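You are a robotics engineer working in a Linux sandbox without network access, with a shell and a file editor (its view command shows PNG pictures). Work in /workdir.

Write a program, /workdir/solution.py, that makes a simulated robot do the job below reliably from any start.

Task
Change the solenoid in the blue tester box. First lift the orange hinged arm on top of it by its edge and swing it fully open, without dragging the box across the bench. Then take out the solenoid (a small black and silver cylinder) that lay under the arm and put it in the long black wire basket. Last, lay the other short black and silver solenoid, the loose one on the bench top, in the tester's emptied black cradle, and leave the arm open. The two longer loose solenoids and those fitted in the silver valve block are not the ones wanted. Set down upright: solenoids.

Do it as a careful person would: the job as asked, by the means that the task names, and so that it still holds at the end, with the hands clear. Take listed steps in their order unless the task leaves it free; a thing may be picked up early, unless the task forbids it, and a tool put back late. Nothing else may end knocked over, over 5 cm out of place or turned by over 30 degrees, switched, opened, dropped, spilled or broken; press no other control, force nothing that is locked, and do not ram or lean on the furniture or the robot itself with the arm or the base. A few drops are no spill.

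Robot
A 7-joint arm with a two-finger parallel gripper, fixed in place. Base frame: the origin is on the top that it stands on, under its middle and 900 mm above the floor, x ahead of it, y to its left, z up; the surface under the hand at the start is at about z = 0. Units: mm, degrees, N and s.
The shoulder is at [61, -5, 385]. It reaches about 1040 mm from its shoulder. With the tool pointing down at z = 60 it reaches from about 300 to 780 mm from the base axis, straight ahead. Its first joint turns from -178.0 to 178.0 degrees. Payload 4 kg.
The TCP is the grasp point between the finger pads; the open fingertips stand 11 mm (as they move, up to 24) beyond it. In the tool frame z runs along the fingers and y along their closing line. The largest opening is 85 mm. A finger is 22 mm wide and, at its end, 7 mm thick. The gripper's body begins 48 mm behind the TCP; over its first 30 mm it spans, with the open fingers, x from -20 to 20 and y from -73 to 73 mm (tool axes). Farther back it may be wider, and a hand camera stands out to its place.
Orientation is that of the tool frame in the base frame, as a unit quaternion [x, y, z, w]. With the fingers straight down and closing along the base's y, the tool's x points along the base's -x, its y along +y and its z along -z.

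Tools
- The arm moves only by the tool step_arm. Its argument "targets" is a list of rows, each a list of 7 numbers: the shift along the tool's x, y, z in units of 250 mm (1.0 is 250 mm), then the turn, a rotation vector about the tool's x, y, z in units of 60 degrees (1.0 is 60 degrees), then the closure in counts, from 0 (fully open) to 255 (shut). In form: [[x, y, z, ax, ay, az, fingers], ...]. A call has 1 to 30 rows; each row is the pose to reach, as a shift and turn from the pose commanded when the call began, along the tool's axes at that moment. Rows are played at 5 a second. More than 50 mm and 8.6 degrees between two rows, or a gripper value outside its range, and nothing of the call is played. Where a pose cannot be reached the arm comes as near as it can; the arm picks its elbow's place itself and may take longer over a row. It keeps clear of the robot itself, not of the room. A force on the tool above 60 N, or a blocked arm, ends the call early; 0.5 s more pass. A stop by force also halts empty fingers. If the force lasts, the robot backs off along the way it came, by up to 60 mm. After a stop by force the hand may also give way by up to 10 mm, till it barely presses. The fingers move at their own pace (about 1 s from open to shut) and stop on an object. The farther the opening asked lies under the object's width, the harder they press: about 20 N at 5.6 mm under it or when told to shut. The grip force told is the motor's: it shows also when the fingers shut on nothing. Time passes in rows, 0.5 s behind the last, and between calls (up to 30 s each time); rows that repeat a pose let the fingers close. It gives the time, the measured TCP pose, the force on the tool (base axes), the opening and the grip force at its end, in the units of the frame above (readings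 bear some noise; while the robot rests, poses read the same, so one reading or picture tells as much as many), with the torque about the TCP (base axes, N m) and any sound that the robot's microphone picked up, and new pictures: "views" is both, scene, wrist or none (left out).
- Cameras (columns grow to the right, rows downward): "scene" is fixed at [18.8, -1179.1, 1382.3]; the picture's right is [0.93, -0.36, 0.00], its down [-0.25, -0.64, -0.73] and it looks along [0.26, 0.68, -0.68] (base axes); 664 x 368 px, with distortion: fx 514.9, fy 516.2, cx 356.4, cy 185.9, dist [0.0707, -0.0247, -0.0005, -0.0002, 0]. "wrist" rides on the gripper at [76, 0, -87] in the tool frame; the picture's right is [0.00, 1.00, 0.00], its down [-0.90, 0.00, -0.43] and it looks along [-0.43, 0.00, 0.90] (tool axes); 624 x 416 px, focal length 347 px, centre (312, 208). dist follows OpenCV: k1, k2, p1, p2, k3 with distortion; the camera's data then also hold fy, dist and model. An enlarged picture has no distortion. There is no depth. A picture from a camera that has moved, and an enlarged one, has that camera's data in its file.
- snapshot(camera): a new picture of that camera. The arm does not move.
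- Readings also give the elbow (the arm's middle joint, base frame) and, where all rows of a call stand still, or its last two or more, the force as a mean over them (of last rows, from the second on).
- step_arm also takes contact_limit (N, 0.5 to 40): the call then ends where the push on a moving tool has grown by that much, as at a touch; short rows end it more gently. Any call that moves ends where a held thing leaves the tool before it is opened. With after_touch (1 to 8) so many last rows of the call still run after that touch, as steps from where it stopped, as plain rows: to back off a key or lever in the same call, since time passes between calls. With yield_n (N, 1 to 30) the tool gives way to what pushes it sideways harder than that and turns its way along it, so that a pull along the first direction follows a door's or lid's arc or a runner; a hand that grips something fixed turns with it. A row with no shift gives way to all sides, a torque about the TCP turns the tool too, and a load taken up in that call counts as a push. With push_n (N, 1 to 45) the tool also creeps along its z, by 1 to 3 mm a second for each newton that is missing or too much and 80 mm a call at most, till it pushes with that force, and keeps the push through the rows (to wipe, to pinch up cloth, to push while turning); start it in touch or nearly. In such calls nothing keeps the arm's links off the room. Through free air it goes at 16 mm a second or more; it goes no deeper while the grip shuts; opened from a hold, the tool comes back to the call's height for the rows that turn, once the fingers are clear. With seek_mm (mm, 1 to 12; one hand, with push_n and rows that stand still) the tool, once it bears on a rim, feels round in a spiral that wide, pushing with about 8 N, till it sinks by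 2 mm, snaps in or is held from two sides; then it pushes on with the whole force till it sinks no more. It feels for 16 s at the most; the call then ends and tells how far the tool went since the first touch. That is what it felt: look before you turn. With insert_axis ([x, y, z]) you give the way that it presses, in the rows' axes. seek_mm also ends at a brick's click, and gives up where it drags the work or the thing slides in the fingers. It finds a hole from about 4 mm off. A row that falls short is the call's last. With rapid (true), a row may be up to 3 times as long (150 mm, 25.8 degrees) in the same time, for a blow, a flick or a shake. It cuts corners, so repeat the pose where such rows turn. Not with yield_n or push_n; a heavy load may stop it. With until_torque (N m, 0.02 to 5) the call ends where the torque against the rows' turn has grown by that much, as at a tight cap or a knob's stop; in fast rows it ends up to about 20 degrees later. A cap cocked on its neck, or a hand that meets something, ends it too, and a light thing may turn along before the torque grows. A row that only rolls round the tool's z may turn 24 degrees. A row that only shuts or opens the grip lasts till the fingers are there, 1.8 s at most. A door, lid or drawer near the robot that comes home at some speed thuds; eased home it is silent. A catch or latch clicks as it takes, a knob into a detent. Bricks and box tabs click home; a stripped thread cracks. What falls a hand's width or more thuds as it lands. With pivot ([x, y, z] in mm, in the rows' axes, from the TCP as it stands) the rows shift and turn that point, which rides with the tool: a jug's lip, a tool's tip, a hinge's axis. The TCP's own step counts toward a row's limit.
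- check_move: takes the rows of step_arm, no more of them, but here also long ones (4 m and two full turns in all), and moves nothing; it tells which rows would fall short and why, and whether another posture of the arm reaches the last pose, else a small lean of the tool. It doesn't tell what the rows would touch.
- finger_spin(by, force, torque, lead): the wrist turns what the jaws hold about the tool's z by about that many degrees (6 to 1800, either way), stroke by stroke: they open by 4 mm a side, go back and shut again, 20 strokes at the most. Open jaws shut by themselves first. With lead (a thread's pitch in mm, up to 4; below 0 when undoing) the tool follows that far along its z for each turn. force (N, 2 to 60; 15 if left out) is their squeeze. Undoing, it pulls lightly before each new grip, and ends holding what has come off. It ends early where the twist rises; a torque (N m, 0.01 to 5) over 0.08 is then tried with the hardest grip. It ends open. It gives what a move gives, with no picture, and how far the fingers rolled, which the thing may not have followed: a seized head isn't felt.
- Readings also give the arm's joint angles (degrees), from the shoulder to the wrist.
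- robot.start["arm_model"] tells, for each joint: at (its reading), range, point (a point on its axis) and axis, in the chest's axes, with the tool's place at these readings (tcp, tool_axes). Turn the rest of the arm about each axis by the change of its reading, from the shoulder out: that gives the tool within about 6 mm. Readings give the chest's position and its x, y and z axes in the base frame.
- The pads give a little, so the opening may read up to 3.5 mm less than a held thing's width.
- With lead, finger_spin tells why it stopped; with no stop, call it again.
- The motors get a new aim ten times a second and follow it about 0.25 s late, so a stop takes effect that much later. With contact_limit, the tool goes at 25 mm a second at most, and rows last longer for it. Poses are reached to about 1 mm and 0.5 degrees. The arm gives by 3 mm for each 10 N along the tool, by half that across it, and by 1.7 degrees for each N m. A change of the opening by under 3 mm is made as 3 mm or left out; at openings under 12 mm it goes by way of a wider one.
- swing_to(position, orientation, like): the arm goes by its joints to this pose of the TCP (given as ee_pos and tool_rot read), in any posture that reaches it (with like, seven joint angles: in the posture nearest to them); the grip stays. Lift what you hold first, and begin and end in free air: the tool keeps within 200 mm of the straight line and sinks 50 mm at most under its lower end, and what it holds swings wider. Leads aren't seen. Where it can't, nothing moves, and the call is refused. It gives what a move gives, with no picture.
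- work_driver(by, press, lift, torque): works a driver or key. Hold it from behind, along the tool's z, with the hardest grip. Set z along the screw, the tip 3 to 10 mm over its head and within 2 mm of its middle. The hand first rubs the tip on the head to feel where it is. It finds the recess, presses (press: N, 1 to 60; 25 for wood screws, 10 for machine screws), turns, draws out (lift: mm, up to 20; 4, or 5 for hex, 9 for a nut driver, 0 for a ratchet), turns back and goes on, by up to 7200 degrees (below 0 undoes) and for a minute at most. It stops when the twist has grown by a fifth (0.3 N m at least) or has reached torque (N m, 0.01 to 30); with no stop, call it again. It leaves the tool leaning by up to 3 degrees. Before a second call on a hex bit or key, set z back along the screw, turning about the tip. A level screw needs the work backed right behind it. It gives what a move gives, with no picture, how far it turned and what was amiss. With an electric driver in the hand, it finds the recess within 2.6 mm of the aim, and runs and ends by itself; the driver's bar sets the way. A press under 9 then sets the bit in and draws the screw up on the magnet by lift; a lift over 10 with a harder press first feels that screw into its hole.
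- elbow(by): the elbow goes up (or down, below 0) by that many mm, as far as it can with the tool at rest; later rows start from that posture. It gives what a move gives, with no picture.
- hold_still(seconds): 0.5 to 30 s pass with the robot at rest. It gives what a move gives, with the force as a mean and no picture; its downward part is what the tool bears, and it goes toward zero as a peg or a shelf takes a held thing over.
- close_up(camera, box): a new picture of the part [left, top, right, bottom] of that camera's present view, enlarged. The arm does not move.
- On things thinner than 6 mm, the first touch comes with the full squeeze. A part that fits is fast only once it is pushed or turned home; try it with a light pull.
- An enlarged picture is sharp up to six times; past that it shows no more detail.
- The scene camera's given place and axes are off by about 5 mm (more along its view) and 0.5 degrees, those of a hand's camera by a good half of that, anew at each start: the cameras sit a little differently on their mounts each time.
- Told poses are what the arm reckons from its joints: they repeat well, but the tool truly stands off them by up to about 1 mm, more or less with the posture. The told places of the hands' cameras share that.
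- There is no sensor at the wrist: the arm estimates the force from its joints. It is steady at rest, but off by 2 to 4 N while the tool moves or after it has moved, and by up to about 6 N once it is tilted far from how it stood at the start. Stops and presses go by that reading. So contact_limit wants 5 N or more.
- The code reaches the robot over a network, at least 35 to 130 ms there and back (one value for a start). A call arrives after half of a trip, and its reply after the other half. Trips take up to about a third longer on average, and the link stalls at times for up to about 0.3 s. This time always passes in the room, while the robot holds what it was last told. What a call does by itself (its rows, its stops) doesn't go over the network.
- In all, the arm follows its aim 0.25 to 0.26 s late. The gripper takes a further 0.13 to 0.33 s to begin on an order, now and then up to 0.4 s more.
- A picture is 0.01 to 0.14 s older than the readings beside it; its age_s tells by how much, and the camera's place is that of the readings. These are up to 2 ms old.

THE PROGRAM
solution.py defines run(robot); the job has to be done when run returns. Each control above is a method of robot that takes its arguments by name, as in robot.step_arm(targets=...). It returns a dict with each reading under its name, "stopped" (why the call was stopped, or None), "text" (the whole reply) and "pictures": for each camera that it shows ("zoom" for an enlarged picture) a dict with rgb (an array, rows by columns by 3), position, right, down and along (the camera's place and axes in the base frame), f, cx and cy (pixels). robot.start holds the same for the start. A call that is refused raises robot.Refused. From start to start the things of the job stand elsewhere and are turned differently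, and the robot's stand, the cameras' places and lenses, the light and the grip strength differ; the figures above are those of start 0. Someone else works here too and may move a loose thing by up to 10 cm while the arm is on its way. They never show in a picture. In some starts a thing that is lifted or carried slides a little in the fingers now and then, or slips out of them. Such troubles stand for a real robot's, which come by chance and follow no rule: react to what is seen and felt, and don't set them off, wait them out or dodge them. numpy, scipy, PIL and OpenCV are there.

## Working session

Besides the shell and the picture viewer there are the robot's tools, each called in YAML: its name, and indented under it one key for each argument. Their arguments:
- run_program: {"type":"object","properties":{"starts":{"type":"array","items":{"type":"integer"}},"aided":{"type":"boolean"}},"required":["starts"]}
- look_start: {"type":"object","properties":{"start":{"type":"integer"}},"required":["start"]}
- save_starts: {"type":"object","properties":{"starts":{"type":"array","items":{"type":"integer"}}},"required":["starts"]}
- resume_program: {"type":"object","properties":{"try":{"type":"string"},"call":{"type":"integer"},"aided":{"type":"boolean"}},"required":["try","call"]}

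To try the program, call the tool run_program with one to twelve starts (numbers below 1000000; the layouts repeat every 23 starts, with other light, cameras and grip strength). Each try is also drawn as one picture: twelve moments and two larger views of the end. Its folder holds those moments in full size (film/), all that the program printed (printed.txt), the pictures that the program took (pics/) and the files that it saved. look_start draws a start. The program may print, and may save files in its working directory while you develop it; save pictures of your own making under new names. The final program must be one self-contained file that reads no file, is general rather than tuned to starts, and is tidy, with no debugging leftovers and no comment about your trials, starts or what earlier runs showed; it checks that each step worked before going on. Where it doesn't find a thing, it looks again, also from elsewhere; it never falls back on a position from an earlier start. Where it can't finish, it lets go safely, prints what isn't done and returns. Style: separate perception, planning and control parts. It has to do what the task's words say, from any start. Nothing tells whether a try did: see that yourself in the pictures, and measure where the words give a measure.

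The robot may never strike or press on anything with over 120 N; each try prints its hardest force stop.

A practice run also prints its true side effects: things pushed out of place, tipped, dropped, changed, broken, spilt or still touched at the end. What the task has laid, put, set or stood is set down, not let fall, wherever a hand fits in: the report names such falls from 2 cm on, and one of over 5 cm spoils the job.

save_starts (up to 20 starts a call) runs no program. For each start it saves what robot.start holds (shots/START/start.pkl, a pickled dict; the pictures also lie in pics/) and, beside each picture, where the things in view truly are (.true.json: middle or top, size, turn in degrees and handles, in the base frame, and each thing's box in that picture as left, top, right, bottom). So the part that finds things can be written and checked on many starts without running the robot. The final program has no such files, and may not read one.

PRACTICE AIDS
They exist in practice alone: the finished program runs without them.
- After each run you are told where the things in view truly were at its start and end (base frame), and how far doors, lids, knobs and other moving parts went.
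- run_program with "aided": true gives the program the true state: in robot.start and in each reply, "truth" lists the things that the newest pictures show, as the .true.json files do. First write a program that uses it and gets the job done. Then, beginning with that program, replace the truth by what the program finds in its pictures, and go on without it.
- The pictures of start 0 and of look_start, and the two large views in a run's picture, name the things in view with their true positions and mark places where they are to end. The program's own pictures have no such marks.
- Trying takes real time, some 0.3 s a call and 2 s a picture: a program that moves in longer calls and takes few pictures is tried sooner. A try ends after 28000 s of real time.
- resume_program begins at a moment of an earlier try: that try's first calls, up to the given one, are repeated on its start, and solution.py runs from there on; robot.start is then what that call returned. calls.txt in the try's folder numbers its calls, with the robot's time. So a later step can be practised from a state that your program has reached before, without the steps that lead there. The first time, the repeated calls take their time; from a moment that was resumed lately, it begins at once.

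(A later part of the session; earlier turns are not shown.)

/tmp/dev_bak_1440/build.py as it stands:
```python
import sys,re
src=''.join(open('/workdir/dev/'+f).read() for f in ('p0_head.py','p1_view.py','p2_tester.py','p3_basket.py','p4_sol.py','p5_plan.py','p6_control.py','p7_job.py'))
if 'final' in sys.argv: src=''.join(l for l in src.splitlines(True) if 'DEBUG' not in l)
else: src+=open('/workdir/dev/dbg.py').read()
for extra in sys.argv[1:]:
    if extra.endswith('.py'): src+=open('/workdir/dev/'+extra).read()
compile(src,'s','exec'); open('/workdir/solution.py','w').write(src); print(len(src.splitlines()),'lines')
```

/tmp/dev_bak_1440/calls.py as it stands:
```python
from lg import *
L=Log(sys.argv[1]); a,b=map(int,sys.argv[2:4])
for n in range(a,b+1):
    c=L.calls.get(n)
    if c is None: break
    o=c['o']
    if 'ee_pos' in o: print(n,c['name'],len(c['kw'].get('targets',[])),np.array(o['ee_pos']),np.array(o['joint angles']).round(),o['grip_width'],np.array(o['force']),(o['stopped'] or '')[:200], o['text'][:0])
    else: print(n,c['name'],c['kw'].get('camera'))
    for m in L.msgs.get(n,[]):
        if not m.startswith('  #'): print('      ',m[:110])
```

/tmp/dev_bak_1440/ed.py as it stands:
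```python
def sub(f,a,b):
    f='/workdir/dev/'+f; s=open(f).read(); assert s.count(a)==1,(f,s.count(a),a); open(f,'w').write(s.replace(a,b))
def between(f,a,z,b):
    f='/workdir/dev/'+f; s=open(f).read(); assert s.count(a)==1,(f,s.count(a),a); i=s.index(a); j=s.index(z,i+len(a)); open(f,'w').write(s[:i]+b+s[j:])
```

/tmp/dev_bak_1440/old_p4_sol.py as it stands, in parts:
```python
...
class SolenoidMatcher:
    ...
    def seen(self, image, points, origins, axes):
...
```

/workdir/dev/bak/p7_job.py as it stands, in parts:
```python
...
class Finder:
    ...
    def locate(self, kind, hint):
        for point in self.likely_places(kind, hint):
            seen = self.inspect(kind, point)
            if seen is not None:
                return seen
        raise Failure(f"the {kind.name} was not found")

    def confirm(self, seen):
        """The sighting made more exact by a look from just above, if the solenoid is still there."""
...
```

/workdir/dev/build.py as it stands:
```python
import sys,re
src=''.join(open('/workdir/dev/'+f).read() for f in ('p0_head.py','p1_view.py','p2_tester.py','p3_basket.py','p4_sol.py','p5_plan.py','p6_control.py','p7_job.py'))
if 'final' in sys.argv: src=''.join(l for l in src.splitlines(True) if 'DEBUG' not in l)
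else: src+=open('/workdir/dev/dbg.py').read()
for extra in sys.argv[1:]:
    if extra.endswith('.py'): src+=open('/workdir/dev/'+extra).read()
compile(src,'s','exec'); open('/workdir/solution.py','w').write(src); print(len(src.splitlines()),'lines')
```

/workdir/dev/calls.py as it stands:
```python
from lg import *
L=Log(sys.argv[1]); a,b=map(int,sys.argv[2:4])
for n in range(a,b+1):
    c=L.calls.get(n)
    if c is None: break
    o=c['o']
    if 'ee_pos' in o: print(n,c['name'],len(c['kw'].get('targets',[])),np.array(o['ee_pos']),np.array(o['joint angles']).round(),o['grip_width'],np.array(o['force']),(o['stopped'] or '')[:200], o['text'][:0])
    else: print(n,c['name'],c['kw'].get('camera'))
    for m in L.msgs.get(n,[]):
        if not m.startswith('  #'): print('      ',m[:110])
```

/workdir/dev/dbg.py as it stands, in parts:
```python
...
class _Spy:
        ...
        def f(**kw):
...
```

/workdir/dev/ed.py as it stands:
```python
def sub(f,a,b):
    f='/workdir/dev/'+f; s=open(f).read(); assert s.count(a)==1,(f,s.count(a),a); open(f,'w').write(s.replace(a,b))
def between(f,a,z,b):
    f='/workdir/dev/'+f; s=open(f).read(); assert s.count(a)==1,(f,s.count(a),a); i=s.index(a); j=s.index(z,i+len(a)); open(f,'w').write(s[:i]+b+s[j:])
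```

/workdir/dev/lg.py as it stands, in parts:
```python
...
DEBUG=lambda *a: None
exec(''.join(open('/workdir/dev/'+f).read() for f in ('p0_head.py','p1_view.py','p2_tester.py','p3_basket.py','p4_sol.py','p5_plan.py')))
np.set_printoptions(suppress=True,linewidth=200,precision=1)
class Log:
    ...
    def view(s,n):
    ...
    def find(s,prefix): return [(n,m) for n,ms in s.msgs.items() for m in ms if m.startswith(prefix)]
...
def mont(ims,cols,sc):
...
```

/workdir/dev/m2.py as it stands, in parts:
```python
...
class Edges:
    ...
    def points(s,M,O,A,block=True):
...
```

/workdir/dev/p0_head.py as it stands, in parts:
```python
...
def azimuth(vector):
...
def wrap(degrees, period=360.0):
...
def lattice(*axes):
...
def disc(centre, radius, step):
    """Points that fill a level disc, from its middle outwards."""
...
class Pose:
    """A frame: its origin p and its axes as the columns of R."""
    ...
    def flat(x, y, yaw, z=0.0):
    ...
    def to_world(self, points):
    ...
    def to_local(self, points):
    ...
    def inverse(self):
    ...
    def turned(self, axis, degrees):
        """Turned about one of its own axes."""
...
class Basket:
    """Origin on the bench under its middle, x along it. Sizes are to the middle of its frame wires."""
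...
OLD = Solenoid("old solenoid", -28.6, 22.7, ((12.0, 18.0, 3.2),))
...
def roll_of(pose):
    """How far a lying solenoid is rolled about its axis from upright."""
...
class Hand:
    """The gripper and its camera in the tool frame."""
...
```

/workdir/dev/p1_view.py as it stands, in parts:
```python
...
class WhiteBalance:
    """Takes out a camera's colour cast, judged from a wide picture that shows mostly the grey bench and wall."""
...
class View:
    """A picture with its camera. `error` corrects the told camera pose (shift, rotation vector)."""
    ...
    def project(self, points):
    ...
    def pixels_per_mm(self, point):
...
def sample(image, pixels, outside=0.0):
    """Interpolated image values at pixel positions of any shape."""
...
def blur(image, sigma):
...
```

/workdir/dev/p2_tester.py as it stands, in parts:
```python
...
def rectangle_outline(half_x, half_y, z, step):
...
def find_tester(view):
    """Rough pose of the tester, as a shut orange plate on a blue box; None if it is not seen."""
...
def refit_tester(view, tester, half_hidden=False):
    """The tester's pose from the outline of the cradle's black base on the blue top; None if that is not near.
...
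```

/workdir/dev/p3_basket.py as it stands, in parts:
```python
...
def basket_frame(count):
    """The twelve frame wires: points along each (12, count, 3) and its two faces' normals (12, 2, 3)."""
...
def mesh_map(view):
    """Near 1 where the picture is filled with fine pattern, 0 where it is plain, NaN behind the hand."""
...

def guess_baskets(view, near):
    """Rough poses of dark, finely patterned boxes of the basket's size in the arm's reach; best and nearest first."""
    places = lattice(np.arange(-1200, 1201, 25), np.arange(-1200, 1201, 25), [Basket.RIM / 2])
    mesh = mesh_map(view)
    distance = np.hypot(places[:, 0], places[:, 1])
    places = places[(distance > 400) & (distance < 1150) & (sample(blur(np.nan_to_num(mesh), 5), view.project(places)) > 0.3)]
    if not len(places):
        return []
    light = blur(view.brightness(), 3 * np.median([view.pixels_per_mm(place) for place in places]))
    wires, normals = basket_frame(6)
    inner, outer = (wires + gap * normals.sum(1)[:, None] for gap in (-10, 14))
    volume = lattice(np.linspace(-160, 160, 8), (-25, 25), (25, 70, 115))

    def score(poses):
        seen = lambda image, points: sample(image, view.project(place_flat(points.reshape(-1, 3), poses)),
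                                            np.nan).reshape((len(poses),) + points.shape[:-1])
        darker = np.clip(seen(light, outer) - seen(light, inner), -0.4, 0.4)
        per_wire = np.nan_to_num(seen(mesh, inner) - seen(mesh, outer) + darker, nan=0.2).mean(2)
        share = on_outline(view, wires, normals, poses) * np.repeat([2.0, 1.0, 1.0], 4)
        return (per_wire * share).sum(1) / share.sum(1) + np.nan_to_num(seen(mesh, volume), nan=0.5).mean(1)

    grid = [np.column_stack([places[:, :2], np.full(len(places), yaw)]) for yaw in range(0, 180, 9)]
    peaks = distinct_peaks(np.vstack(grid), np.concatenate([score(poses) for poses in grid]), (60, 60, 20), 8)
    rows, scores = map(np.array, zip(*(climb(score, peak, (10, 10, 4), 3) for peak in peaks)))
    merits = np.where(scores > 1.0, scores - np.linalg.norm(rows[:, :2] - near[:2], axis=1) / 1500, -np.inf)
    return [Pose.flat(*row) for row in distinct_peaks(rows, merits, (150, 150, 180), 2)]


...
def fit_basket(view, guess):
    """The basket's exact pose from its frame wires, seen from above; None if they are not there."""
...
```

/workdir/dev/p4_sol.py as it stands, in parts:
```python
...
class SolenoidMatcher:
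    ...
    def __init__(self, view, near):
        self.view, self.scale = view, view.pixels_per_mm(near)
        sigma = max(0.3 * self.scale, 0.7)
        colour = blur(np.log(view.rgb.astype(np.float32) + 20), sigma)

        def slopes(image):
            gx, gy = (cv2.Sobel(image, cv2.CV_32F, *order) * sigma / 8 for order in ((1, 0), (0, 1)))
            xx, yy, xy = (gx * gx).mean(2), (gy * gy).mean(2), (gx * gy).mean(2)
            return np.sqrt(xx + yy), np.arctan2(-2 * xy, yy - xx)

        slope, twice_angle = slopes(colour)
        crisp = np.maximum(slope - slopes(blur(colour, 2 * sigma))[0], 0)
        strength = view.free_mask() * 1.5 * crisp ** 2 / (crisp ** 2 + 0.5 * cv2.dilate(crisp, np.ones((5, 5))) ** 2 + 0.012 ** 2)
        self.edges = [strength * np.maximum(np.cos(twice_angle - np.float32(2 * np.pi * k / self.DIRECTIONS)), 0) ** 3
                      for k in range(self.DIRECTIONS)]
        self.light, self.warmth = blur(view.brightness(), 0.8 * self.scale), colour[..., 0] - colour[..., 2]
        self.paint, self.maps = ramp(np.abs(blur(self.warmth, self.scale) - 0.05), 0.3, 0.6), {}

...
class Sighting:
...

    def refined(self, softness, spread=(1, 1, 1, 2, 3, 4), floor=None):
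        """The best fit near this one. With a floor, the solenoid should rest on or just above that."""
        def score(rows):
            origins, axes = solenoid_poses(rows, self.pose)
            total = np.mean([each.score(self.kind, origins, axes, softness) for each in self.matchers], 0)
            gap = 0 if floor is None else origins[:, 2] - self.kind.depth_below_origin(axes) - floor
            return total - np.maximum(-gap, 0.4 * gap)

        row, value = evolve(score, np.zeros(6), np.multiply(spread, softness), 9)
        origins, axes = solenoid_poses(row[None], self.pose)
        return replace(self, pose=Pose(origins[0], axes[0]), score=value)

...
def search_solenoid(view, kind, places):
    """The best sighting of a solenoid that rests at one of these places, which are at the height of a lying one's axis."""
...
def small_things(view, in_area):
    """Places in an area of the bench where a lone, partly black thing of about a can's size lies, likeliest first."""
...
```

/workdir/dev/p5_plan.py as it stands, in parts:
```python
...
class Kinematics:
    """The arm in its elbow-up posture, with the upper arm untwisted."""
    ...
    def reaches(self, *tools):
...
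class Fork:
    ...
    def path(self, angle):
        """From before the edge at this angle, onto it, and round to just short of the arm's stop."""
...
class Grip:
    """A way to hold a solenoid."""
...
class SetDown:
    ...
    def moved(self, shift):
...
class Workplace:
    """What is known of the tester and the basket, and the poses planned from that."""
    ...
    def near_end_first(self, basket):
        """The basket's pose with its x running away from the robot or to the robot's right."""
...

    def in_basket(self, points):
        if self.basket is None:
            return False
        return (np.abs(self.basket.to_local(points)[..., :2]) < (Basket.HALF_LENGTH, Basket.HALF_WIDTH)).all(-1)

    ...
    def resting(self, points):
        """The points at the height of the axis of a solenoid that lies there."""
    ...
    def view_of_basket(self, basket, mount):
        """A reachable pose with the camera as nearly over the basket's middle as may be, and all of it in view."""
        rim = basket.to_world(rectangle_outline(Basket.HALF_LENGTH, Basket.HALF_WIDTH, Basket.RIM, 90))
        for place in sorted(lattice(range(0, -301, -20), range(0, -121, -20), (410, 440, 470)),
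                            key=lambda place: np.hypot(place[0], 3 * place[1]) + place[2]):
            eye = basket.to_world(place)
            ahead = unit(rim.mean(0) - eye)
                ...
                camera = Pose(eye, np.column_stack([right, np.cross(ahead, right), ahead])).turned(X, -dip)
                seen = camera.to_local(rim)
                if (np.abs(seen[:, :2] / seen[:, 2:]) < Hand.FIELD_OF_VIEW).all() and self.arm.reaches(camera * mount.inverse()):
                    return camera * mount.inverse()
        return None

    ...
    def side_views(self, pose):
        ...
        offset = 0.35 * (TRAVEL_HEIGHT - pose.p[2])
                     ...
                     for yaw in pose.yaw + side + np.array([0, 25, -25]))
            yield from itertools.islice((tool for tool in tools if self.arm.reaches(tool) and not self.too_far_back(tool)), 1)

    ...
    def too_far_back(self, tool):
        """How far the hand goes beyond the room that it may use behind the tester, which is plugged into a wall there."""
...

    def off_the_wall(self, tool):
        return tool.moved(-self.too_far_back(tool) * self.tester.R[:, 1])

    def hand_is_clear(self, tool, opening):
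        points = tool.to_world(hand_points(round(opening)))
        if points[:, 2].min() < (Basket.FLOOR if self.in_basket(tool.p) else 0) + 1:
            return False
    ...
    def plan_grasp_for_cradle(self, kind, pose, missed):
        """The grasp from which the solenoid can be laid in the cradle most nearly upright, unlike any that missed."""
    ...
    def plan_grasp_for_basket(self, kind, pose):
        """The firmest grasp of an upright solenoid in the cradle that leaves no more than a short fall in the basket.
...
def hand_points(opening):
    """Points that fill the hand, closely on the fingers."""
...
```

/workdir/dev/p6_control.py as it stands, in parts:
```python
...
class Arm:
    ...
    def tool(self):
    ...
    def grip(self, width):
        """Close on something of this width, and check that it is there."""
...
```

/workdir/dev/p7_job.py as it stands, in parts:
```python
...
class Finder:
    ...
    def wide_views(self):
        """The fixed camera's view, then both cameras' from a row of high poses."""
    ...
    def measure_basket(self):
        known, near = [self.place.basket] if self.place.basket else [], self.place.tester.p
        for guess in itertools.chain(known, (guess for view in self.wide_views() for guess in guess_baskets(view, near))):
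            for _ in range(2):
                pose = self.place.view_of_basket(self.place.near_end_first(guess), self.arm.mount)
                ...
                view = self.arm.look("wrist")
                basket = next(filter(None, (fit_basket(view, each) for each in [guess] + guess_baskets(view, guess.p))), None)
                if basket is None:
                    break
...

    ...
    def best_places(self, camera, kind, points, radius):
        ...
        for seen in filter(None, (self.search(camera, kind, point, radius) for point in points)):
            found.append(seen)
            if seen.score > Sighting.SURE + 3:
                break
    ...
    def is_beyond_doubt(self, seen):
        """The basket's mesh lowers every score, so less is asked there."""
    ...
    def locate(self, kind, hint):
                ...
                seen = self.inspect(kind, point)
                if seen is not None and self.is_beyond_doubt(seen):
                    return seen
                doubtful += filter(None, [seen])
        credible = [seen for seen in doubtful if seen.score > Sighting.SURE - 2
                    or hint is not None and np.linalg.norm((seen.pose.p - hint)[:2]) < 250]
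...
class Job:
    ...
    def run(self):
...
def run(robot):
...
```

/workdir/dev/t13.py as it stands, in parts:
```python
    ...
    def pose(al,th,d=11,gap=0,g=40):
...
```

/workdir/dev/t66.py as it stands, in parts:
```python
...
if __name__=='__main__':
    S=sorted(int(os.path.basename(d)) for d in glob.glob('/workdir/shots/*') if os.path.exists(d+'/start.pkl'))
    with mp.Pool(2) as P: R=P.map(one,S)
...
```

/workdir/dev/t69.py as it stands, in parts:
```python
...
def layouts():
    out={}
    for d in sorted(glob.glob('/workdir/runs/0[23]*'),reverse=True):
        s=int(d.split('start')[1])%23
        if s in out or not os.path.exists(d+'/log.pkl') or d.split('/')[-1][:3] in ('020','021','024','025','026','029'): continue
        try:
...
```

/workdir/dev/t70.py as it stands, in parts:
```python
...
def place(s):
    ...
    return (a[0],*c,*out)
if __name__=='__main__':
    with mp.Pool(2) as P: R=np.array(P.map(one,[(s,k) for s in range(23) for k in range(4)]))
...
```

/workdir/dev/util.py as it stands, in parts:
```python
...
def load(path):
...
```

```bash
cd /workdir/runs; for s in 2 22; do echo == $s; grep -v "^  #" 039_start$s/debug.txt | cut -c1-170 | tail -42; cat 039_start$s/printed.txt; tail -5 039_start$s/calls.txt | cut -c1-200; done; ls 039_start2
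```

```text
== 2
   truth spare [760.0 23.0 207.0] -40.0 tilt 24 [187.0 227.0]
   truth spare [854.0 -7.0 178.0] -39.0 tilt 31 [157.0 200.0]
   truth spare [845.0 -12.0 178.0] -29.0 tilt 31 [157.0 199.0]
   truth spare [794.0 -14.0 18.0] 171.0 tilt 60 [0.0 36.0]
TESTDROP
SETBACK test drop
fit wrist old 35 [826.7 -17.8 24.7] -154.5 -17.7 -175.5 23.2
fit scene old 24 [863.4 -92.2 24.5] -32.5 3.83 -162.0 13.4
fit scene old 24 [834.0 50.1 24.3] 104.8 -28.6 102.4 18.2
fit scene old 24 [765.9 40.6 18.0] 160.0 0.46 138.9 12.9
fit scene old 24 [833.6 53.8 25.1] 106.6 -31.3 133.4 17.6
fit wrist old 50 [814.3 1.5 19.2] 90.6 1.09 -120.0 20.2
fit wrist old 50 [791.9 -18.8 16.7] 171.8 1.10 62.1 35.2
fit wrist old 50 [886.7 -70.2 24.2] -94.7 -16.5 -125.7 22.5
fit wrist old 50 [823.4 27.3 23.3] -158.1 0.19 -144.3 20.3
fit wrist old 50 [912.2 -59.8 24.8] -95.8 -18.2 -124.8 23.7
fit wrist old 50 [766.0 -41.1 16.9] -127.1 -10.4 57.3 19.6
fit wrist old 50 [784.0 86.7 12.4] 175.3 -0.83 -3.43 17.4
fit wrist old 50 [894.0 -60.7 24.8] -95.3 -18.0 -126.3 23.0
fit wrist old 50 [942.0 31.0 20.8] -40.7 14.2 175.5 21.2
fit wrist old 50 [764.2 -37.3 17.9] -153.7 37.2 164.3 14.6
fit wrist old 50 [885.5 -131.6 20.2] -127.3 -9.97 -170.7 17.2
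fit wrist old 50 [832.5 84.1 15.5] 55.5 -7.14 -100.0 17.9
fit wrist old 50 [955.4 17.5 22.1] -41.3 11.1 -165.0 20.5
fit wrist old 35 [813.5 -3.2 16.9] -97.1 4.23 66.7 21.2
fit scene old 24 [798.4 -16.6 23.2] 82.9 -6.56 139.2 15.4
fit scene old 24 [879.7 52.2 13.0] -20.4 13.6 -100.5 16.5
fit scene old 24 [854.0 133.4 16.9] 56.8 23.4 -129.7 19.5
fit scene old 24 [856.8 125.8 17.8] 78.7 13.0 136.5 17.5
fit wrist old 50 [471.8 73.2 98.9] -132.5 -7.22 152.1 28.9
kinds 26.5 28.9
fit wrist old 50 [471.9 73.3 98.8] -132.4 -7.44 151.9 28.4
kinds 27.0 28.5
fit wrist old 50 [521.3 -56.2 93.3] -134.7 -1.16 -140.3 20.9
fit wrist old 50 [524.2 157.3 87.9] -119.5 12.6 -95.0 21.8
fit wrist old 50 [610.5 73.7 92.7] -152.4 36.4 90.6 23.8
fit wrist old 50 [470.2 158.1 87.3] -161.6 3.15 -46.3 15.9
fit wrist old 50 [614.1 1.2 94.2] -127.0 18.2 177.7 19.9
fit wrist old 50 [581.6 88.1 87.0] 112.2 -0.07 58.2 22.1
fit wrist old 50 [381.0 52.2 20.3] 134.5 -10.4 164.3 16.0
fit wrist old 50 [554.3 213.7 18.2] -124.6 38.6 -137.2 28.1
kinds 26.4 28.1
Trying again: test drop.
82 163.1 s close_up
83 164.9 s close_up
84 167.0 s close_up
85 169.0 s close_up
86 171.4 s close_up
== 22
arm 0.00 0.98
arm beside 1.00 0.97
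refit [0.3 -0.0] 0.00 0.78
arm 107.0 0.97
stop stopped in row 12: the arm was blocked (hand on something ou [342.4 714.2 295.8] [-1.0 1.0 0.5]
SETBACK the hand met something
short [731.7 445.8 333.2] [741.5 433.9 299.4] [27.4 63.3 -11.3 20.4 -0.8 73.8 47.8] [-2.4 1.2 0.8]
basket fit [776.1 474.7 0.0] 8.60 1.24 0.90
fit wrist old 35 [380.4 450.3 91.2] 0.17 -0.34 -0.19 54.0
kinds 42.2 54.0
set-down 51.3 [-66.9 -12.2 -0.5 -14.3 -1.0] 6.62 18.1
set-down 51.3 [-70.2 -14.9 -7.9 -13.3 0.4] 4.29 13.2
set-down 10.0 [-69.7 12.3 -1.5 -6.3 15.5] 0.00 3.52
confirm [380.6 451.2 89.7] 0.13 -1.66 -0.65 56.9
  joint [380.6 451.1 89.1] 0.22 -1.59 -1.04 50.2
grip 9.90 18.9
   truth spare [378.0 450.0 144.0] 0.00 tilt 0 [129.0 160.0]
   truth spare [617.0 474.0 210.0] 7.00 tilt 26 [190.0 231.0]
   truth spare [683.0 471.0 178.0] 7.00 tilt 31 [156.0 199.0]
   truth spare [684.0 464.0 177.0] 22.0 tilt 31 [155.0 199.0]
   truth spare [837.0 477.0 15.0] 177.0 tilt 108 [-1.0 31.0]
TESTDROP
SETBACK test drop
fit wrist old 35 [653.0 473.3 24.8] -107.7 -18.1 117.9 25.0
fit scene old 24 [545.1 207.4 18.4] 120.3 5.67 140.3 15.5
fit scene old 24 [423.2 306.6 12.5] 65.7 4.30 -93.5 23.0
fit scene old 24 [276.0 494.3 95.2] 34.2 -6.88 157.6 16.6
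fit scene old 24 [369.0 107.2 12.4] -131.0 5.37 0.50 43.1
kinds 54.9 43.2
fit wrist old 50 [718.5 478.1 24.2] -47.7 -16.6 -130.9 22.1
fit wrist old 50 [662.5 448.9 22.7] 66.3 -10.4 136.5 22.6
fit wrist old 50 [666.5 442.5 22.9] 65.8 -12.6 137.2 24.4
fit wrist old 50 [720.4 540.3 19.5] 98.0 -6.30 -179.2 18.1
fit wrist old 50 [708.8 469.3 20.7] 70.8 12.4 -124.2 23.0
fit wrist old 50 [666.2 389.1 19.6] -81.7 -11.3 179.4 19.1
fit wrist old 50 [666.7 532.0 20.2] 99.3 -6.39 -159.1 17.4
fit wrist old 50 [766.1 447.9 24.2] 126.0 17.1 -171.4 19.4
fit wrist old 50 [748.6 488.5 24.1] -49.2 -16.4 -123.6 21.9
fit wrist old 50 [558.2 489.5 20.4] -133.6 -13.4 -163.9 20.3
fit wrist old 50 [832.0 480.3 18.3] 177.0 -3.74 -89.1 35.3
fit wrist old 35 [831.8 480.3 18.6] 176.9 -4.24 -90.1 34.9
grasp inf None None
Trying again: the hand met something.
Trying again: test drop.
Not done: turn the old solenoid upright (it lies in the basket where the hand cannot take it).
71 147.2 s close_up
72 148.9 s close_up
73 151.0 s close_up
74 153.2 s close_up
75 158.2 s step_arm
calls.txt
debug.txt
film
film.png
pics
printed.txt
solution.py
```

```bash
cd /workdir/runs; head -30 039_start22/debug.txt | cut -c1-220; cd ../dev; python calls.py 039_start22 14 34; free -m; dmesg 2>/dev/null | tail -5; cat /sys/fs/cgroup/memory.max /sys/fs/cgroup/memory.peak /sys/fs/cgroup/memory.events 2>/dev/null; tail -8 ../runs/039_start2/debug.txt; ls -la ../runs/039_start2 ../runs/039_start2/pics | tail -20
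```

```text
   truth spare [378.0 450.0 94.0] 0.00 tilt 0 [79.0 110.0]
   truth lock- [367.0 100.0 16.0] -127.0 tilt 0 [0.0 31.0]
  #1 t=None snapshot scene
  #3 t=None snapshot wrist
  #5 t=None close_up wrist
  #7 t=None close_up wrist
  #9 t=None close_up wrist
tester [369.3 450.4] 0.06 [-1.7 -0.9 3.1 0.1 -0.1 -0.0] 0.04
  #11 t=None snapshot wrist
refit [0.3 -0.0] 0.00 0.34
arm 0.00 0.98
  #14 t=None snapshot wrist
arm beside 1.00 0.97
  #22 t=None snapshot wrist
refit [0.3 -0.0] 0.00 0.78
arm 107.0 0.97
  #23 t=None snapshot scene
stop stopped in row 12: the arm was blocked (hand on something ou [342.4 714.2 295.8] [-1.0 1.0 0.5]
SETBACK the hand met something
  #27 t=None snapshot scene
short [731.7 445.8 333.2] [741.5 433.9 299.4] [27.4 63.3 -11.3 20.4 -0.8 73.8 47.8] [-2.4 1.2 0.8]
  #34 t=None snapshot wrist
basket fit [776.1 474.7 0.0] 8.60 1.24 0.90
  #38 t=None close_up wrist
fit wrist old 35 [380.4 450.3 91.2] 0.17 -0.34 -0.19 54.0
kinds 42.2 54.0
set-down 51.3 [-66.9 -12.2 -0.5 -14.3 -1.0] 6.62 18.1
set-down 51.3 [-70.2 -14.9 -7.9 -13.3 0.4] 4.29 13.2
set-down 10.0 [-69.7 12.3 -1.5 -6.3 15.5] 0.00 3.52
  #41 t=None close_up wrist
14 snapshot wrist
       arm beside 1.00 0.97
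15 step_arm 3 [403.7 425.4 158.9] [ 28.  47. -10.  98. -42.  36.   4.] 39.6 [-2.7  1.1  1.1]  
16 step_arm 10 [403.8 444.  128.4] [ 29.  51. -11.  96. -44.  33.   4.] 39.6 [-0.4  0.6  0.9]  
17 step_arm 21 [404.3 504.1 204.3] [ 51.  50.   7.  70. -26.  61. -32.] 39.6 [-0.2 -0.2  1.7]  
18 step_arm 10 [403.4 551.6 201.5] [ 58.  66.  13.  33. -18.  91. -50.] 40.0 [0.1 1.  1.6]  
19 step_arm 4 [403.3 551.7 271.8] [ 57.  65.  13.  22. -18. 102. -53.] 39.6 [-0.6  0.7  2.1]  
20 step_arm 4 [403.  551.5 271.9] [ 57.  65.  13.  22. -18. 102. -53.] 85.1 [-1.1  0.1  1. ]  
21 step_arm 15 [369.8 450.9 249.9] [  75.   43.   36.   79.  -26.   66. -126.] 85.1 [-0.9  0.5  1. ]  
22 snapshot wrist
       refit [0.3 -0.0] 0.00 0.78
       arm 107.0 0.97
23 snapshot scene
24 step_arm 21 [319.3 648.2 289.6] [ 58.  51.  -6.  53. -14.  65.  -2.] 85.1 [-0.8  0.1  0.4]  
25 step_arm 12 [342.4 714.2 295.8] [ 54.  61. -23.  34.  -1.  69.  64.] 86.0 [-1.   1.   0.5] stopped in row 12: the arm was blocked (hand on something outside); the commanded pose is now the measured one 
       stop stopped in row 12: the arm was blocked (hand on something ou [342.4 714.2 295.8] [-1.0 1.0 0.5]
26 step_arm 8 [309.4 711.1 296.5] [ 53.  58. -23.  44.  -6.  63.  47.] 85.1 [ -2.6 -29.9 -11.2]  
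       SETBACK the hand met something
27 snapshot scene
28 step_arm 17 [731.7 445.8 333.2] [ 27.  63. -11.  20.  -1.  74.  48.] 85.1 [-2.4  1.2  0.8]  
       short [731.7 445.8 333.2] [741.5 433.9 299.4] [27.4 63.3 -11.3 20.4 -0.8 73.8 47.8] [-2.4 1.2 0.8]
29 step_arm 2 [731.5 446.1 333.1] [ 27.  63. -11.  20.  -1.  74.  48.] 85.1 [-2.4  1.7  0.8]  
30 step_arm 15 [375.7 212.1 400.3] [  1.  -3. -20. 116. -21.  48.  68.] 85.1 [-0.6  0.9  1. ]  
31 swing_to 0 [376.2 210.  400. ] [33. 11. -0. 96.  0. 74.  0.] 85.1 [-1.   1.   0.1]  
32 step_arm 15 [741.8 434.5 301. ] [ 24.  63. -12.  28.  -4.  66.  51.] 85.1 [-0.6  2.7  0.5]  
33 step_arm 2 [741.6 434.  299.4] [ 24.  63. -12.  29.  -4.  66.  51.] 85.1 [-0.9  2.8  1.5]  
34 snapshot wrist
       basket fit [776.1 474.7 0.0] 8.60 1.24 0.90
               total        used        free      shared  buff/cache   available
Mem:            3987         391        2730          13        1107        3595
Swap:              0           0           0
  #83 t=None close_up wrist
fit wrist old 50 [581.6 88.1 87.0] 112.2 -0.07 58.2 22.1
  #84 t=None close_up wrist
fit wrist old 50 [381.0 52.2 20.3] 134.5 -10.4 164.3 16.0
  #85 t=None close_up wrist
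fit wrist old 50 [554.3 213.7 18.2] -124.6 38.6 -137.2 28.1
kinds 26.4 28.1
  #86 t=None close_up wrist
-rw-r--r-- 1 agent agent    190 Jan  1  1970 095_zoom.json
-rw-r--r-- 1 agent agent 309947 Jan  1  1970 095_zoom.png
-rw-r--r-- 1 agent agent    190 Jan  1  1970 097_zoom.json
-rw-r--r-- 1 agent agent 314383 Jan  1  1970 097_zoom.png
-rw-r--r-- 1 agent agent    193 Jan  1  1970 098_zoom.json
-rw-r--r-- 1 agent agent 305565 Jan  1  1970 098_zoom.png
-rw-r--r-- 1 agent agent    191 Jan  1  1970 099_zoom.json
-rw-r--r-- 1 agent agent 321926 Jan  1  1970 099_zoom.png
-rw-r--r-- 1 agent agent    192 Jan  1  1970 100_zoom.json
-rw-r--r-- 1 agent agent 301391 Jan  1  1970 100_zoom.png
-rw-r--r-- 1 agent agent    192 Jan  1  1970 101_zoom.json
-rw-r--r-- 1 agent agent 322067 Jan  1  1970 101_zoom.png
-rw-r--r-- 1 agent agent    192 Jan  1  1970 103_zoom.json
-rw-r--r-- 1 agent agent 294730 Jan  1  1970 103_zoom.png
-rw-r--r-- 1 agent agent    189 Jan  1  1970 104_zoom.json
-rw-r--r-- 1 agent agent 291716 Jan  1  1970 104_zoom.png
-rw-r--r-- 1 agent agent    191 Jan  1  1970 105_zoom.json
-rw-r--r-- 1 agent agent 291574 Jan  1  1970 105_zoom.png
-rw-r--r-- 1 agent agent    193 Jan  1  1970 106_zoom.json
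-rw-r--r-- 1 agent agent 309372 Jan  1  1970 106_zoom.png
```

```bash
cd /workdir/dev; export OMP_NUM_THREADS=1 OPENBLAS_NUM_THREADS=1; cat > t73.py <<'E'
from lg import *
import resource
L=Log('039_start22'); ims=[]
for n in (23,27):
    v=L.view(n); g=guess_baskets(v,L.tester.p); im=np.ascontiguousarray(v.rgb[:,:,::-1])
    for k,b in enumerate(g):
        print(n,b.p,b.yaw,L.tester.to_local(b.p))
        for w in basket_frame(2)[0]: cv2.polylines(im,[v.project(b.to_world(w)).astype(np.int32)],False,(0,255,0) if k==0 else (0,0,255),1)
    ims.append(im)
mont(ims,2,1)
print(resource.getrusage(0).ru_maxrss/1e3)
v=L.view(38); W=Workplace(Kinematics(L.calls[0]['o'])); W.tester=L.tester
s=search_solenoid(v,OLD,W.resting(disc(L.tester.p,50,3))); print(resource.getrusage(0).ru_maxrss/1e3)
m=s.matchers[0]; print(sum(e.nbytes for e in m.edges)/1e6,{k:(a.nbytes/1e6,a.dtype) for k,(a,b) in m.maps.items()},m.edges[0].dtype)
E
python t73.py
```

```text
23 [262.5 827.5   0. ] 92.0 [-106.4  377.2    0. ]
23 [-30.  457.5   0. ] 172.0 [-399.3    7.5    0. ]
27 [775. 475.   0.] 10.999999999999998 [405.7  24.2   0. ]
27 [-117.5 1065.     0. ] 109.0 [-486.2  615.1    0. ]
140.256
306.248
24.920064 {1.6: (24.920064, dtype('float64')), 0.9: (24.920064, dtype('float64')), 0.6: (24.920064, dtype('float64')), 0.4: (24.920064, dtype('float64'))} float64
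```

View /workdir/m.png

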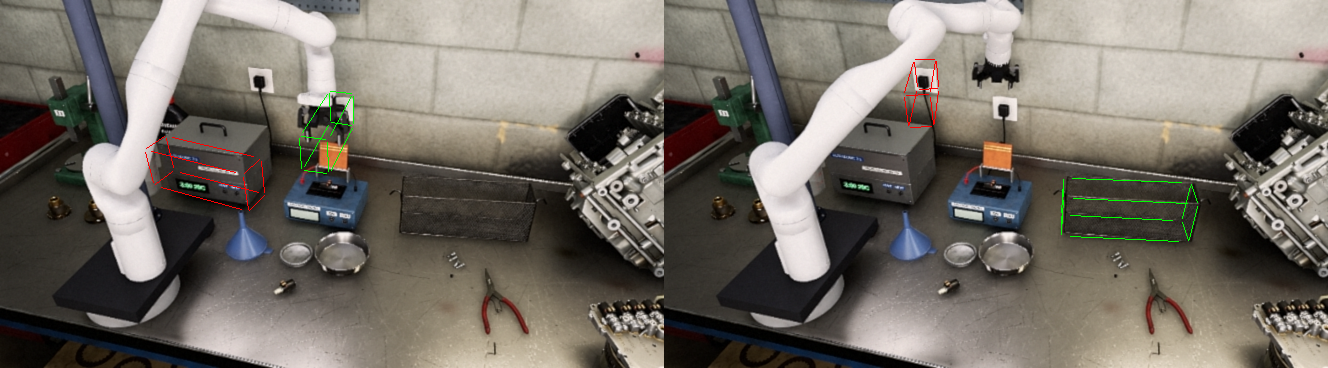

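```bash
cd /workdir/dev; export OMP_NUM_THREADS=1 OPENBLAS_NUM_THREADS=1; cat > t74.py <<'E'
from t70 import *
for s in range(23):
    W=place(s); l=W.tester.inverse()*W.basket
    c=W.tester.to_local(W.basket.to_world(rectangle_outline(Basket.HALF_LENGTH,Basket.HALF_WIDTH,0,20)))
    d=pickle.load(open(f'/workdir/shots/{s}/start.pkl','rb')); tool=Pose(np.array(d['ee_pos']),Rotation.from_quat(d['tool_rot']).as_matrix()); mount=tool.inverse()*View(d['pictures']['wrist']).camera
    v=W.view_of_basket(W.basket,mount)
    print(s,l.p[:2],round(l.yaw),'max y',round(c[:,1].max()),'min x',round(c[:,0].min()),'from base',round(np.hypot(*W.basket.p[:2])),'hand y max',round(W.tester.to_local(v.to_world(hand_points(85)))[:,1].max()),v.p[2].round())
E
python t74.py
```

```text
0 [411.9  99.2] 38 max y 249 min x 240 from base 802 hand y max 123 301.0
1 [346.9 158. ] -12 max y 242 min x 160 from base 870 hand y max 181 301.0
2 [385.9 195.8] 7 max y 267 min x 201 from base 925 hand y max 215 300.0
3 [389.3 184.1] 14 max y 274 min x 202 from base 950 hand y max 192 300.0
4 [352.6 120.8] 15 max y 213 min x 166 from base 921 hand y max 134 300.0
5 [414.  203.2] 2 max y 260 min x 232 from base 876 hand y max 227 301.0
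6 [417.8 106.6] -30 max y 239 min x 237 from base 938 hand y max 162 299.0
7 [380.8 105.4] 19 max y 211 min x 194 from base 896 hand y max 113 299.0
8 [434.3 215. ] -1 max y 266 min x 253 from base 974 hand y max 240 300.0
9 [400.4 119.6] 11 max y 203 min x 214 from base 918 hand y max 135 299.0
10 [392.2 142. ] -6 max y 208 min x 208 from base 856 hand y max 164 301.0
11 [344.2 181.2] -16 max y 278 min x 157 from base 884 hand y max 205 301.0
12 [388.8  68.8] -14 max y 161 min x 202 from base 850 hand y max 93 301.0
13 [399.8 125. ] 15 max y 218 min x 213 from base 932 hand y max 132 300.0
14 [373.9 143.8] -30 max y 277 min x 194 from base 880 hand y max 169 306.0
15 [370.5 147.9] -15 max y 242 min x 184 from base 883 hand y max 171 301.0
16 [435.  212.6] -1 max y 264 min x 254 from base 898 hand y max 237 301.0
17 [437.7 214.4] -1 max y 265 min x 257 from base 977 hand y max 239 300.0
18 [409.5 173.6] 11 max y 254 min x 223 from base 970 hand y max 185 300.0
19 [362.7 100.5] -38 max y 249 min x 190 from base 876 hand y max 124 305.0
20 [371.3  67.2] -13 max y 155 min x 185 from base 835 hand y max 90 305.0
21 [278.8 182.3] 2 max y 237 min x 97 from base 873 hand y max 206 301.0
22 [409.9  21.3] 8 max y 96 min x 224 from base 914 hand y max 39 299.0
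```

```bash
cd /workdir/dev; export OMP_NUM_THREADS=1 OPENBLAS_NUM_THREADS=1; python - <<'E'
from ed import *
between('p3_basket.py','def guess_baskets(view, near):','    if not len(places):','''def guess_baskets(view, in_area, near):
    """Rough poses of dark, finely patterned boxes of the basket's size in an area; best and nearest first."""
    places = lattice(np.arange(-1200, 1201, 25), np.arange(-1200, 1201, 25), [Basket.RIM / 2])
    mesh = mesh_map(view)
    places = places[in_area(places) & (sample(blur(np.nan_to_num(mesh), 5), view.project(places)) > 0.3)]
''')
sub('p5_plan.py','''    def in_basket(self, points):''','''    def has_room_for_basket(self, points):
        """Round the tester but clear of it and of its wall, and within the arm's reach."""
        x, y, _ = np.moveaxis(self.tester.to_local(points), -1, 0)
        from_tester, from_base = np.hypot(x, y), np.hypot(points[..., 0], points[..., 1])
        return (from_tester > 170) & (from_tester < self.WORK_RADIUS) & (y < self.ROOM_BEHIND) & (from_base > 400) & (from_base < 1150)

    def in_basket(self, points):''')
sub('p5_plan.py','''                seen = camera.to_local(rim)
                if (np.abs(seen[:, :2] / seen[:, 2:]) < Hand.FIELD_OF_VIEW).all() and self.arm.reaches(camera * mount.inverse()):
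                    return camera * mount.inverse()
''','''                seen, tool = camera.to_local(rim), camera * mount.inverse()
                if (np.abs(seen[:, :2] / seen[:, 2:]) < Hand.FIELD_OF_VIEW).all() and self.may_look_from(tool):
                    return tool
''')
sub('p5_plan.py','''itertools.islice((tool for tool in tools if self.arm.reaches(tool) and not self.too_far_back(tool)), 1)''','''itertools.islice(filter(self.may_look_from, tools), 1)''')
sub('p5_plan.py','''    def off_the_wall(self, tool):
        return tool.moved(-self.too_far_back(tool) * self.tester.R[:, 1])
''','''    def off_the_wall(self, tool):
        return tool.moved(-self.too_far_back(tool) * self.tester.R[:, 1])

    def may_look_from(self, tool):
        return self.arm.reaches(tool) and not self.too_far_back(tool)
''')
between('p7_job.py','        known, near = [self.place.basket]','            for _ in range(2):','''        known, area = [self.place.basket] if self.place.basket else [], self.place.has_room_for_basket
        guesses = (guess for view in self.wide_views() for guess in guess_baskets(view, area, self.place.tester.p))
        for guess in itertools.chain(known, guesses):
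''')
sub('p7_job.py','''                basket = next(filter(None, (fit_basket(view, each) for each in [guess] + guess_baskets(view, guess.p))), None)
''','''                fits = (fit_basket(view, each) for each in [guess] + guess_baskets(view, area, guess.p))
                basket = next(filter(None, fits), None)
''')
sub('p4_sol.py','''        self.view, self.scale = view, view.pixels_per_mm(near)''','''        self.view, self.scale = view, float(view.pixels_per_mm(near))''')
E
cat > t75.py <<'E'
from t70 import *
import os,lg
def one(a):
    kind,x=a
    if kind=='shot':
        s=x; p=pickle.load(open(f'/workdir/shots/{s}/start.pkl','rb'))['pictures']['scene']; v=View(WhiteBalance(p)(p))
    else:
        s=int(x.split('start')[1])
        try:
            L=Log(x); n0=L.find('basket fit')[0][0]; n1=[n for n,m in L.find('arm ') if n<n0][-1]
            n=[n for n,c in L.calls.items() if n>n1 and c['name']=='snapshot' and c['kw']['camera']=='scene'][0]; v=L.view(n)
        except Exception: return None
    W=place(s%23); g=guess_baskets(v,W.has_room_for_basket,W.tester.p)
    return kind,x,s%23,[round(np.linalg.norm(b.p-W.basket.p)) for b in g],[W.tester.to_local(b.p)[:2].round() for b in g]
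if __name__=='__main__':
    J=[('shot',int(os.path.basename(d))) for d in glob.glob('/workdir/shots/*') if os.path.exists(d+'/start.pkl')]
    J+=[('run',os.path.basename(d)) for d in sorted(glob.glob('/workdir/runs/0[23]*')) if os.path.exists(d+'/log.pkl')]
    with mp.Pool(2) as P: R=[r for r in P.map(one,J) if r]
    for k in ('shot','run'):
        r=[x for x in R if x[0]==k]; print(k,len(r),'first',sum(bool(x[3]) and x[3][0]<70 for x in r),'any',sum(any(d<70 for d in x[3]) for x in r))
        for x in r:
            if not x[3] or x[3][0]>=70: print('   ',*x[1:])
E
time python t75.py
```

```text
shot 180 first 176 any 179
    1126 22 [444, 15] [array([ -3., 185.]), array([404.,   8.])]
    1058 0 [73, 73] [array([418.,  26.]), array([418.,  26.])]
    6 6 [632, 15] [array([-211.,  170.]), array([404., 113.])]
    22 22 [530, 9] [array([-65., 258.]), array([404.,  28.])]
run 92 first 90 any 91
    038_start1126 22 [440, 9] [array([  2., 188.]), array([409.,  13.])]
    039_start22 22 [811, 811] [array([-401.,   11.]), array([-401.,   11.])]
real	0m42.082s
user	1m16.862s
sys	0m4.278s
```

```bash
cd /workdir/dev; export OMP_NUM_THREADS=1 OPENBLAS_NUM_THREADS=1; python - <<'E'
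from ed import *
sub('p3_basket.py','(150, 150, 180), 2)]','(150, 150, np.inf), 2)]')
sub('p3_basket.py','''    merits = np.where(''','''    DEBUG('guesses', rows, scores)
    merits = np.where(''')
E
cat > t76.py <<'E'
from t70 import *
import os,lg
def one(a):
    kind,x=a
    if kind=='shot':
        s=x; p=pickle.load(open(f'/workdir/shots/{s}/start.pkl','rb'))['pictures']['scene']; v=View(WhiteBalance(p)(p))
    else:
        s=int(x.split('start')[1])
        try:
            L=Log(x); n0=L.find('basket fit')[0][0]; n1=[n for n,m in L.find('arm ') if n<n0][-1]
            n=[n for n,c in L.calls.items() if n>n1 and c['name']=='snapshot' and c['kw']['camera']=='scene'][0]; v=L.view(n)
        except Exception: return None
    out=[]; lg.DEBUG=lambda *a: out.append(a)
    W=place(s%23); g=guess_baskets(v,W.has_room_for_basket,W.tester.p)
    rows,sc=out[-1][1:]; good=np.linalg.norm(rows[:,:2]-W.basket.p[:2],axis=1)<80
    return kind,x,s%23,sc[good].max(initial=0),sc[~good&(np.linalg.norm(rows[:,:2]-W.basket.p[:2],axis=1)>200)].max(initial=0)
if __name__=='__main__':
    J=[('shot',int(os.path.basename(d))) for d in glob.glob('/workdir/shots/*') if os.path.exists(d+'/start.pkl')]
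    J+=[('run',os.path.basename(d)) for d in sorted(glob.glob('/workdir/runs/0[23]*')) if os.path.exists(d+'/log.pkl')]
    with mp.Pool(2) as P: R=[r for r in P.map(one,J) if r]
    np.set_printoptions(precision=2)
    print(np.percentile([r[3] for r in R],[0,1,5,25,50,100]),np.percentile([r[4] for r in R],[0,50,75,95,100]))
    for r in sorted(R,key=lambda r:r[3])[:14]: print(r[1],r[2],round(r[3],2),round(r[4],2))
E
time python t76.py
```

```text
[1.29 1.37 1.71 1.89 1.97 2.25] [0.   1.41 1.49 1.6  1.78]
038_start1126 22 1.29 1.31
1126 22 1.31 1.21
039_start22 22 1.37 1.43
22 22 1.38 1.51
1108 4 1.47 1.47
1095 14 1.53 1.32
1111 7 1.54 1.3
1062 4 1.55 0.0
1065 7 1.65 1.31
1043 8 1.67 1.32
1128 1 1.67 1.61
1025 13 1.67 1.29
022_start123 8 1.7 1.54
1071 13 1.71 1.43
real	0m43.163s
user	1m20.514s
sys	0m3.367s
```

```bash
cd /workdir/dev; export OMP_NUM_THREADS=1 OPENBLAS_NUM_THREADS=1; python - <<'E'
from ed import *
sub('p3_basket.py','(150, 150, np.inf), 2)]','(150, 150, np.inf), 3)]')
sub('p3_basket.py','''    DEBUG('guesses', rows, scores)
''','')
sub('p4_sol.py','''    def refined(self, softness,''','''    def without_views(self):
        """For keeping: the views' edge maps are large."""
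        return replace(self, matchers=())

    def refined(self, softness,''')
sub('p7_job.py','''            found.append(seen)
''','''            found.append(seen.without_views())
''')
sub('p7_job.py','''                if seen is not None and self.is_beyond_doubt(seen):
                    return seen
                doubtful += filter(None, [seen])
''','''                if seen is not None:
                    if self.is_beyond_doubt(seen):
                        return seen
                    doubtful.append(seen.without_views())
''')
E
cat > t77.py <<'E'
from lg import *
import resource,tracemalloc
L=Log('039_start22'); W=Workplace(Kinematics(L.calls[0]['o'])); W.tester=L.tester; W.basket=W.near_end_first(Pose.flat(776.1,474.7,8.6))
tracemalloc.start()
def peak(name,f):
    tracemalloc.reset_peak(); b=tracemalloc.get_traced_memory()[0]; t=time.time(); r=f(); c,p=tracemalloc.get_traced_memory(); print(name,'kept',round((c-b)/1e6),'peak',round((p-b)/1e6),round(time.time()-t,1),'s'); return r
v=L.view(38)
s=peak('search',lambda:search_solenoid(v,OLD,W.resting(disc(L.tester.p,50,3))))
m=s.matchers[0]; print(m.edges[0].dtype,{k:(a.nbytes/1e6,a.dtype) for k,(a,b) in m.maps.items()},s.score,s.pose.p)
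peak('other',s.is_the_other_kind)
sc=L.view(23)
peak('small',lambda:small_things(sc,W.in_work_area)); peak('guess',lambda:guess_baskets(sc,W.has_room_for_basket,W.tester.p))
peak('refit',lambda:refit_tester(L.view(22),W.tester)); peak('tester',lambda:find_tester(L.view(1))); peak('fitb',lambda:fit_basket(L.view(34),W.basket))
peak('plan',lambda:W.plan_grasp_for_basket(OLD,s.pose)); peak('plan2',lambda:W.plan_grasp_for_cradle(OLD,W.basket*Pose.flat(-80,10,0,16.7).turned(X,30),[]))
print(resource.getrusage(0).ru_maxrss/1e3)
E
python t77.py; python -c "import numpy; print(numpy.__version__)"
```

```text
search kept 70 peak 108 2.3 s
float32 {1.6: (12.460032, dtype('float32')), 0.9: (12.460032, dtype('float32')), 0.6: (12.460032, dtype('float32')), 0.4: (12.460032, dtype('float32'))} 54.03180195182099 [380.3 450.1  91.3]
other kept 14 peak 39 0.3 s
small kept 0 peak 156 0.3 s
guess kept 0 peak 9 0.4 s
refit kept 0 peak 149 0.2 s
tester kept 0 peak 20 0.1 s
fitb kept 0 peak 22 0.2 s
plan kept 0 peak 4 1.6 s
plan2 kept 0 peak 3 3.7 s
374.996
2.3.5
```

```bash
cd /workdir/dev; cat > extreme.py <<'E'

_g0=Workplace.plan_grasp_for_basket; _first=[1]
def _g(self,kind,pose):
    grasp=_g0(self,kind,pose)
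    if _first:
        _first.pop(); side=1 if (pose.R[:,0]@self.tester.R[:,0])<0 else -1; lean=grasp.set_down.lean
        held=grasp.grip.held(side,lean-30 if lean>3 else lean+30); return replace(grasp,tool=pose*held.inverse(),held=held)
    return grasp
Workplace.plan_grasp_for_basket=_g
_gb0=Workplace.grasps_in_basket; _m0=Grip.misfit; _R={}
def _gb(self,kind,pose):
    r=_R['r']; t,o,width=r.choice([-1,1])*20,r.choice([-1,1])*8,r.choice([10,10,35])
    def m(self,row): return 3*np.abs(row[0]-t)+1.5*np.abs(row[1]-5)+8*np.abs(row[3]-o)
    Grip.misfit=m
    try: out=[(c+(0 if abs(g.grip.width-width)<2 else 2000),g) for c,g in _gb0(self,kind,pose)]
    finally: Grip.misfit=_m0
    if out:
        c,g=min(out,key=lambda x:x[0]); l=pose.turned(X,-roll_of(pose)).inverse()*g.tool
        DEBUG('EXTREME',t,o,width,'got',g.grip.width,c,'twist',wrap(azimuth(l.R[:,1]),180),'held',g.held.p,roll_of(Pose(0,np.diag([1,-1,-1])@g.held.R)))
        return [(c,g)]
    return []
Workplace.grasps_in_basket=_gb
def _run(robot):
    _R['r']=np.random.default_rng(int(abs(robot.start['ee_pos'][0]*10+robot.start['ee_pos'][2]*1000)))
    job=Job(robot); job.steps=job.steps[:2]; job.run()
    import resource; print('rss',resource.getrusage(0).ru_maxrss/1e3)
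E
python build.py extreme.py
```

```text
2199 lines
```

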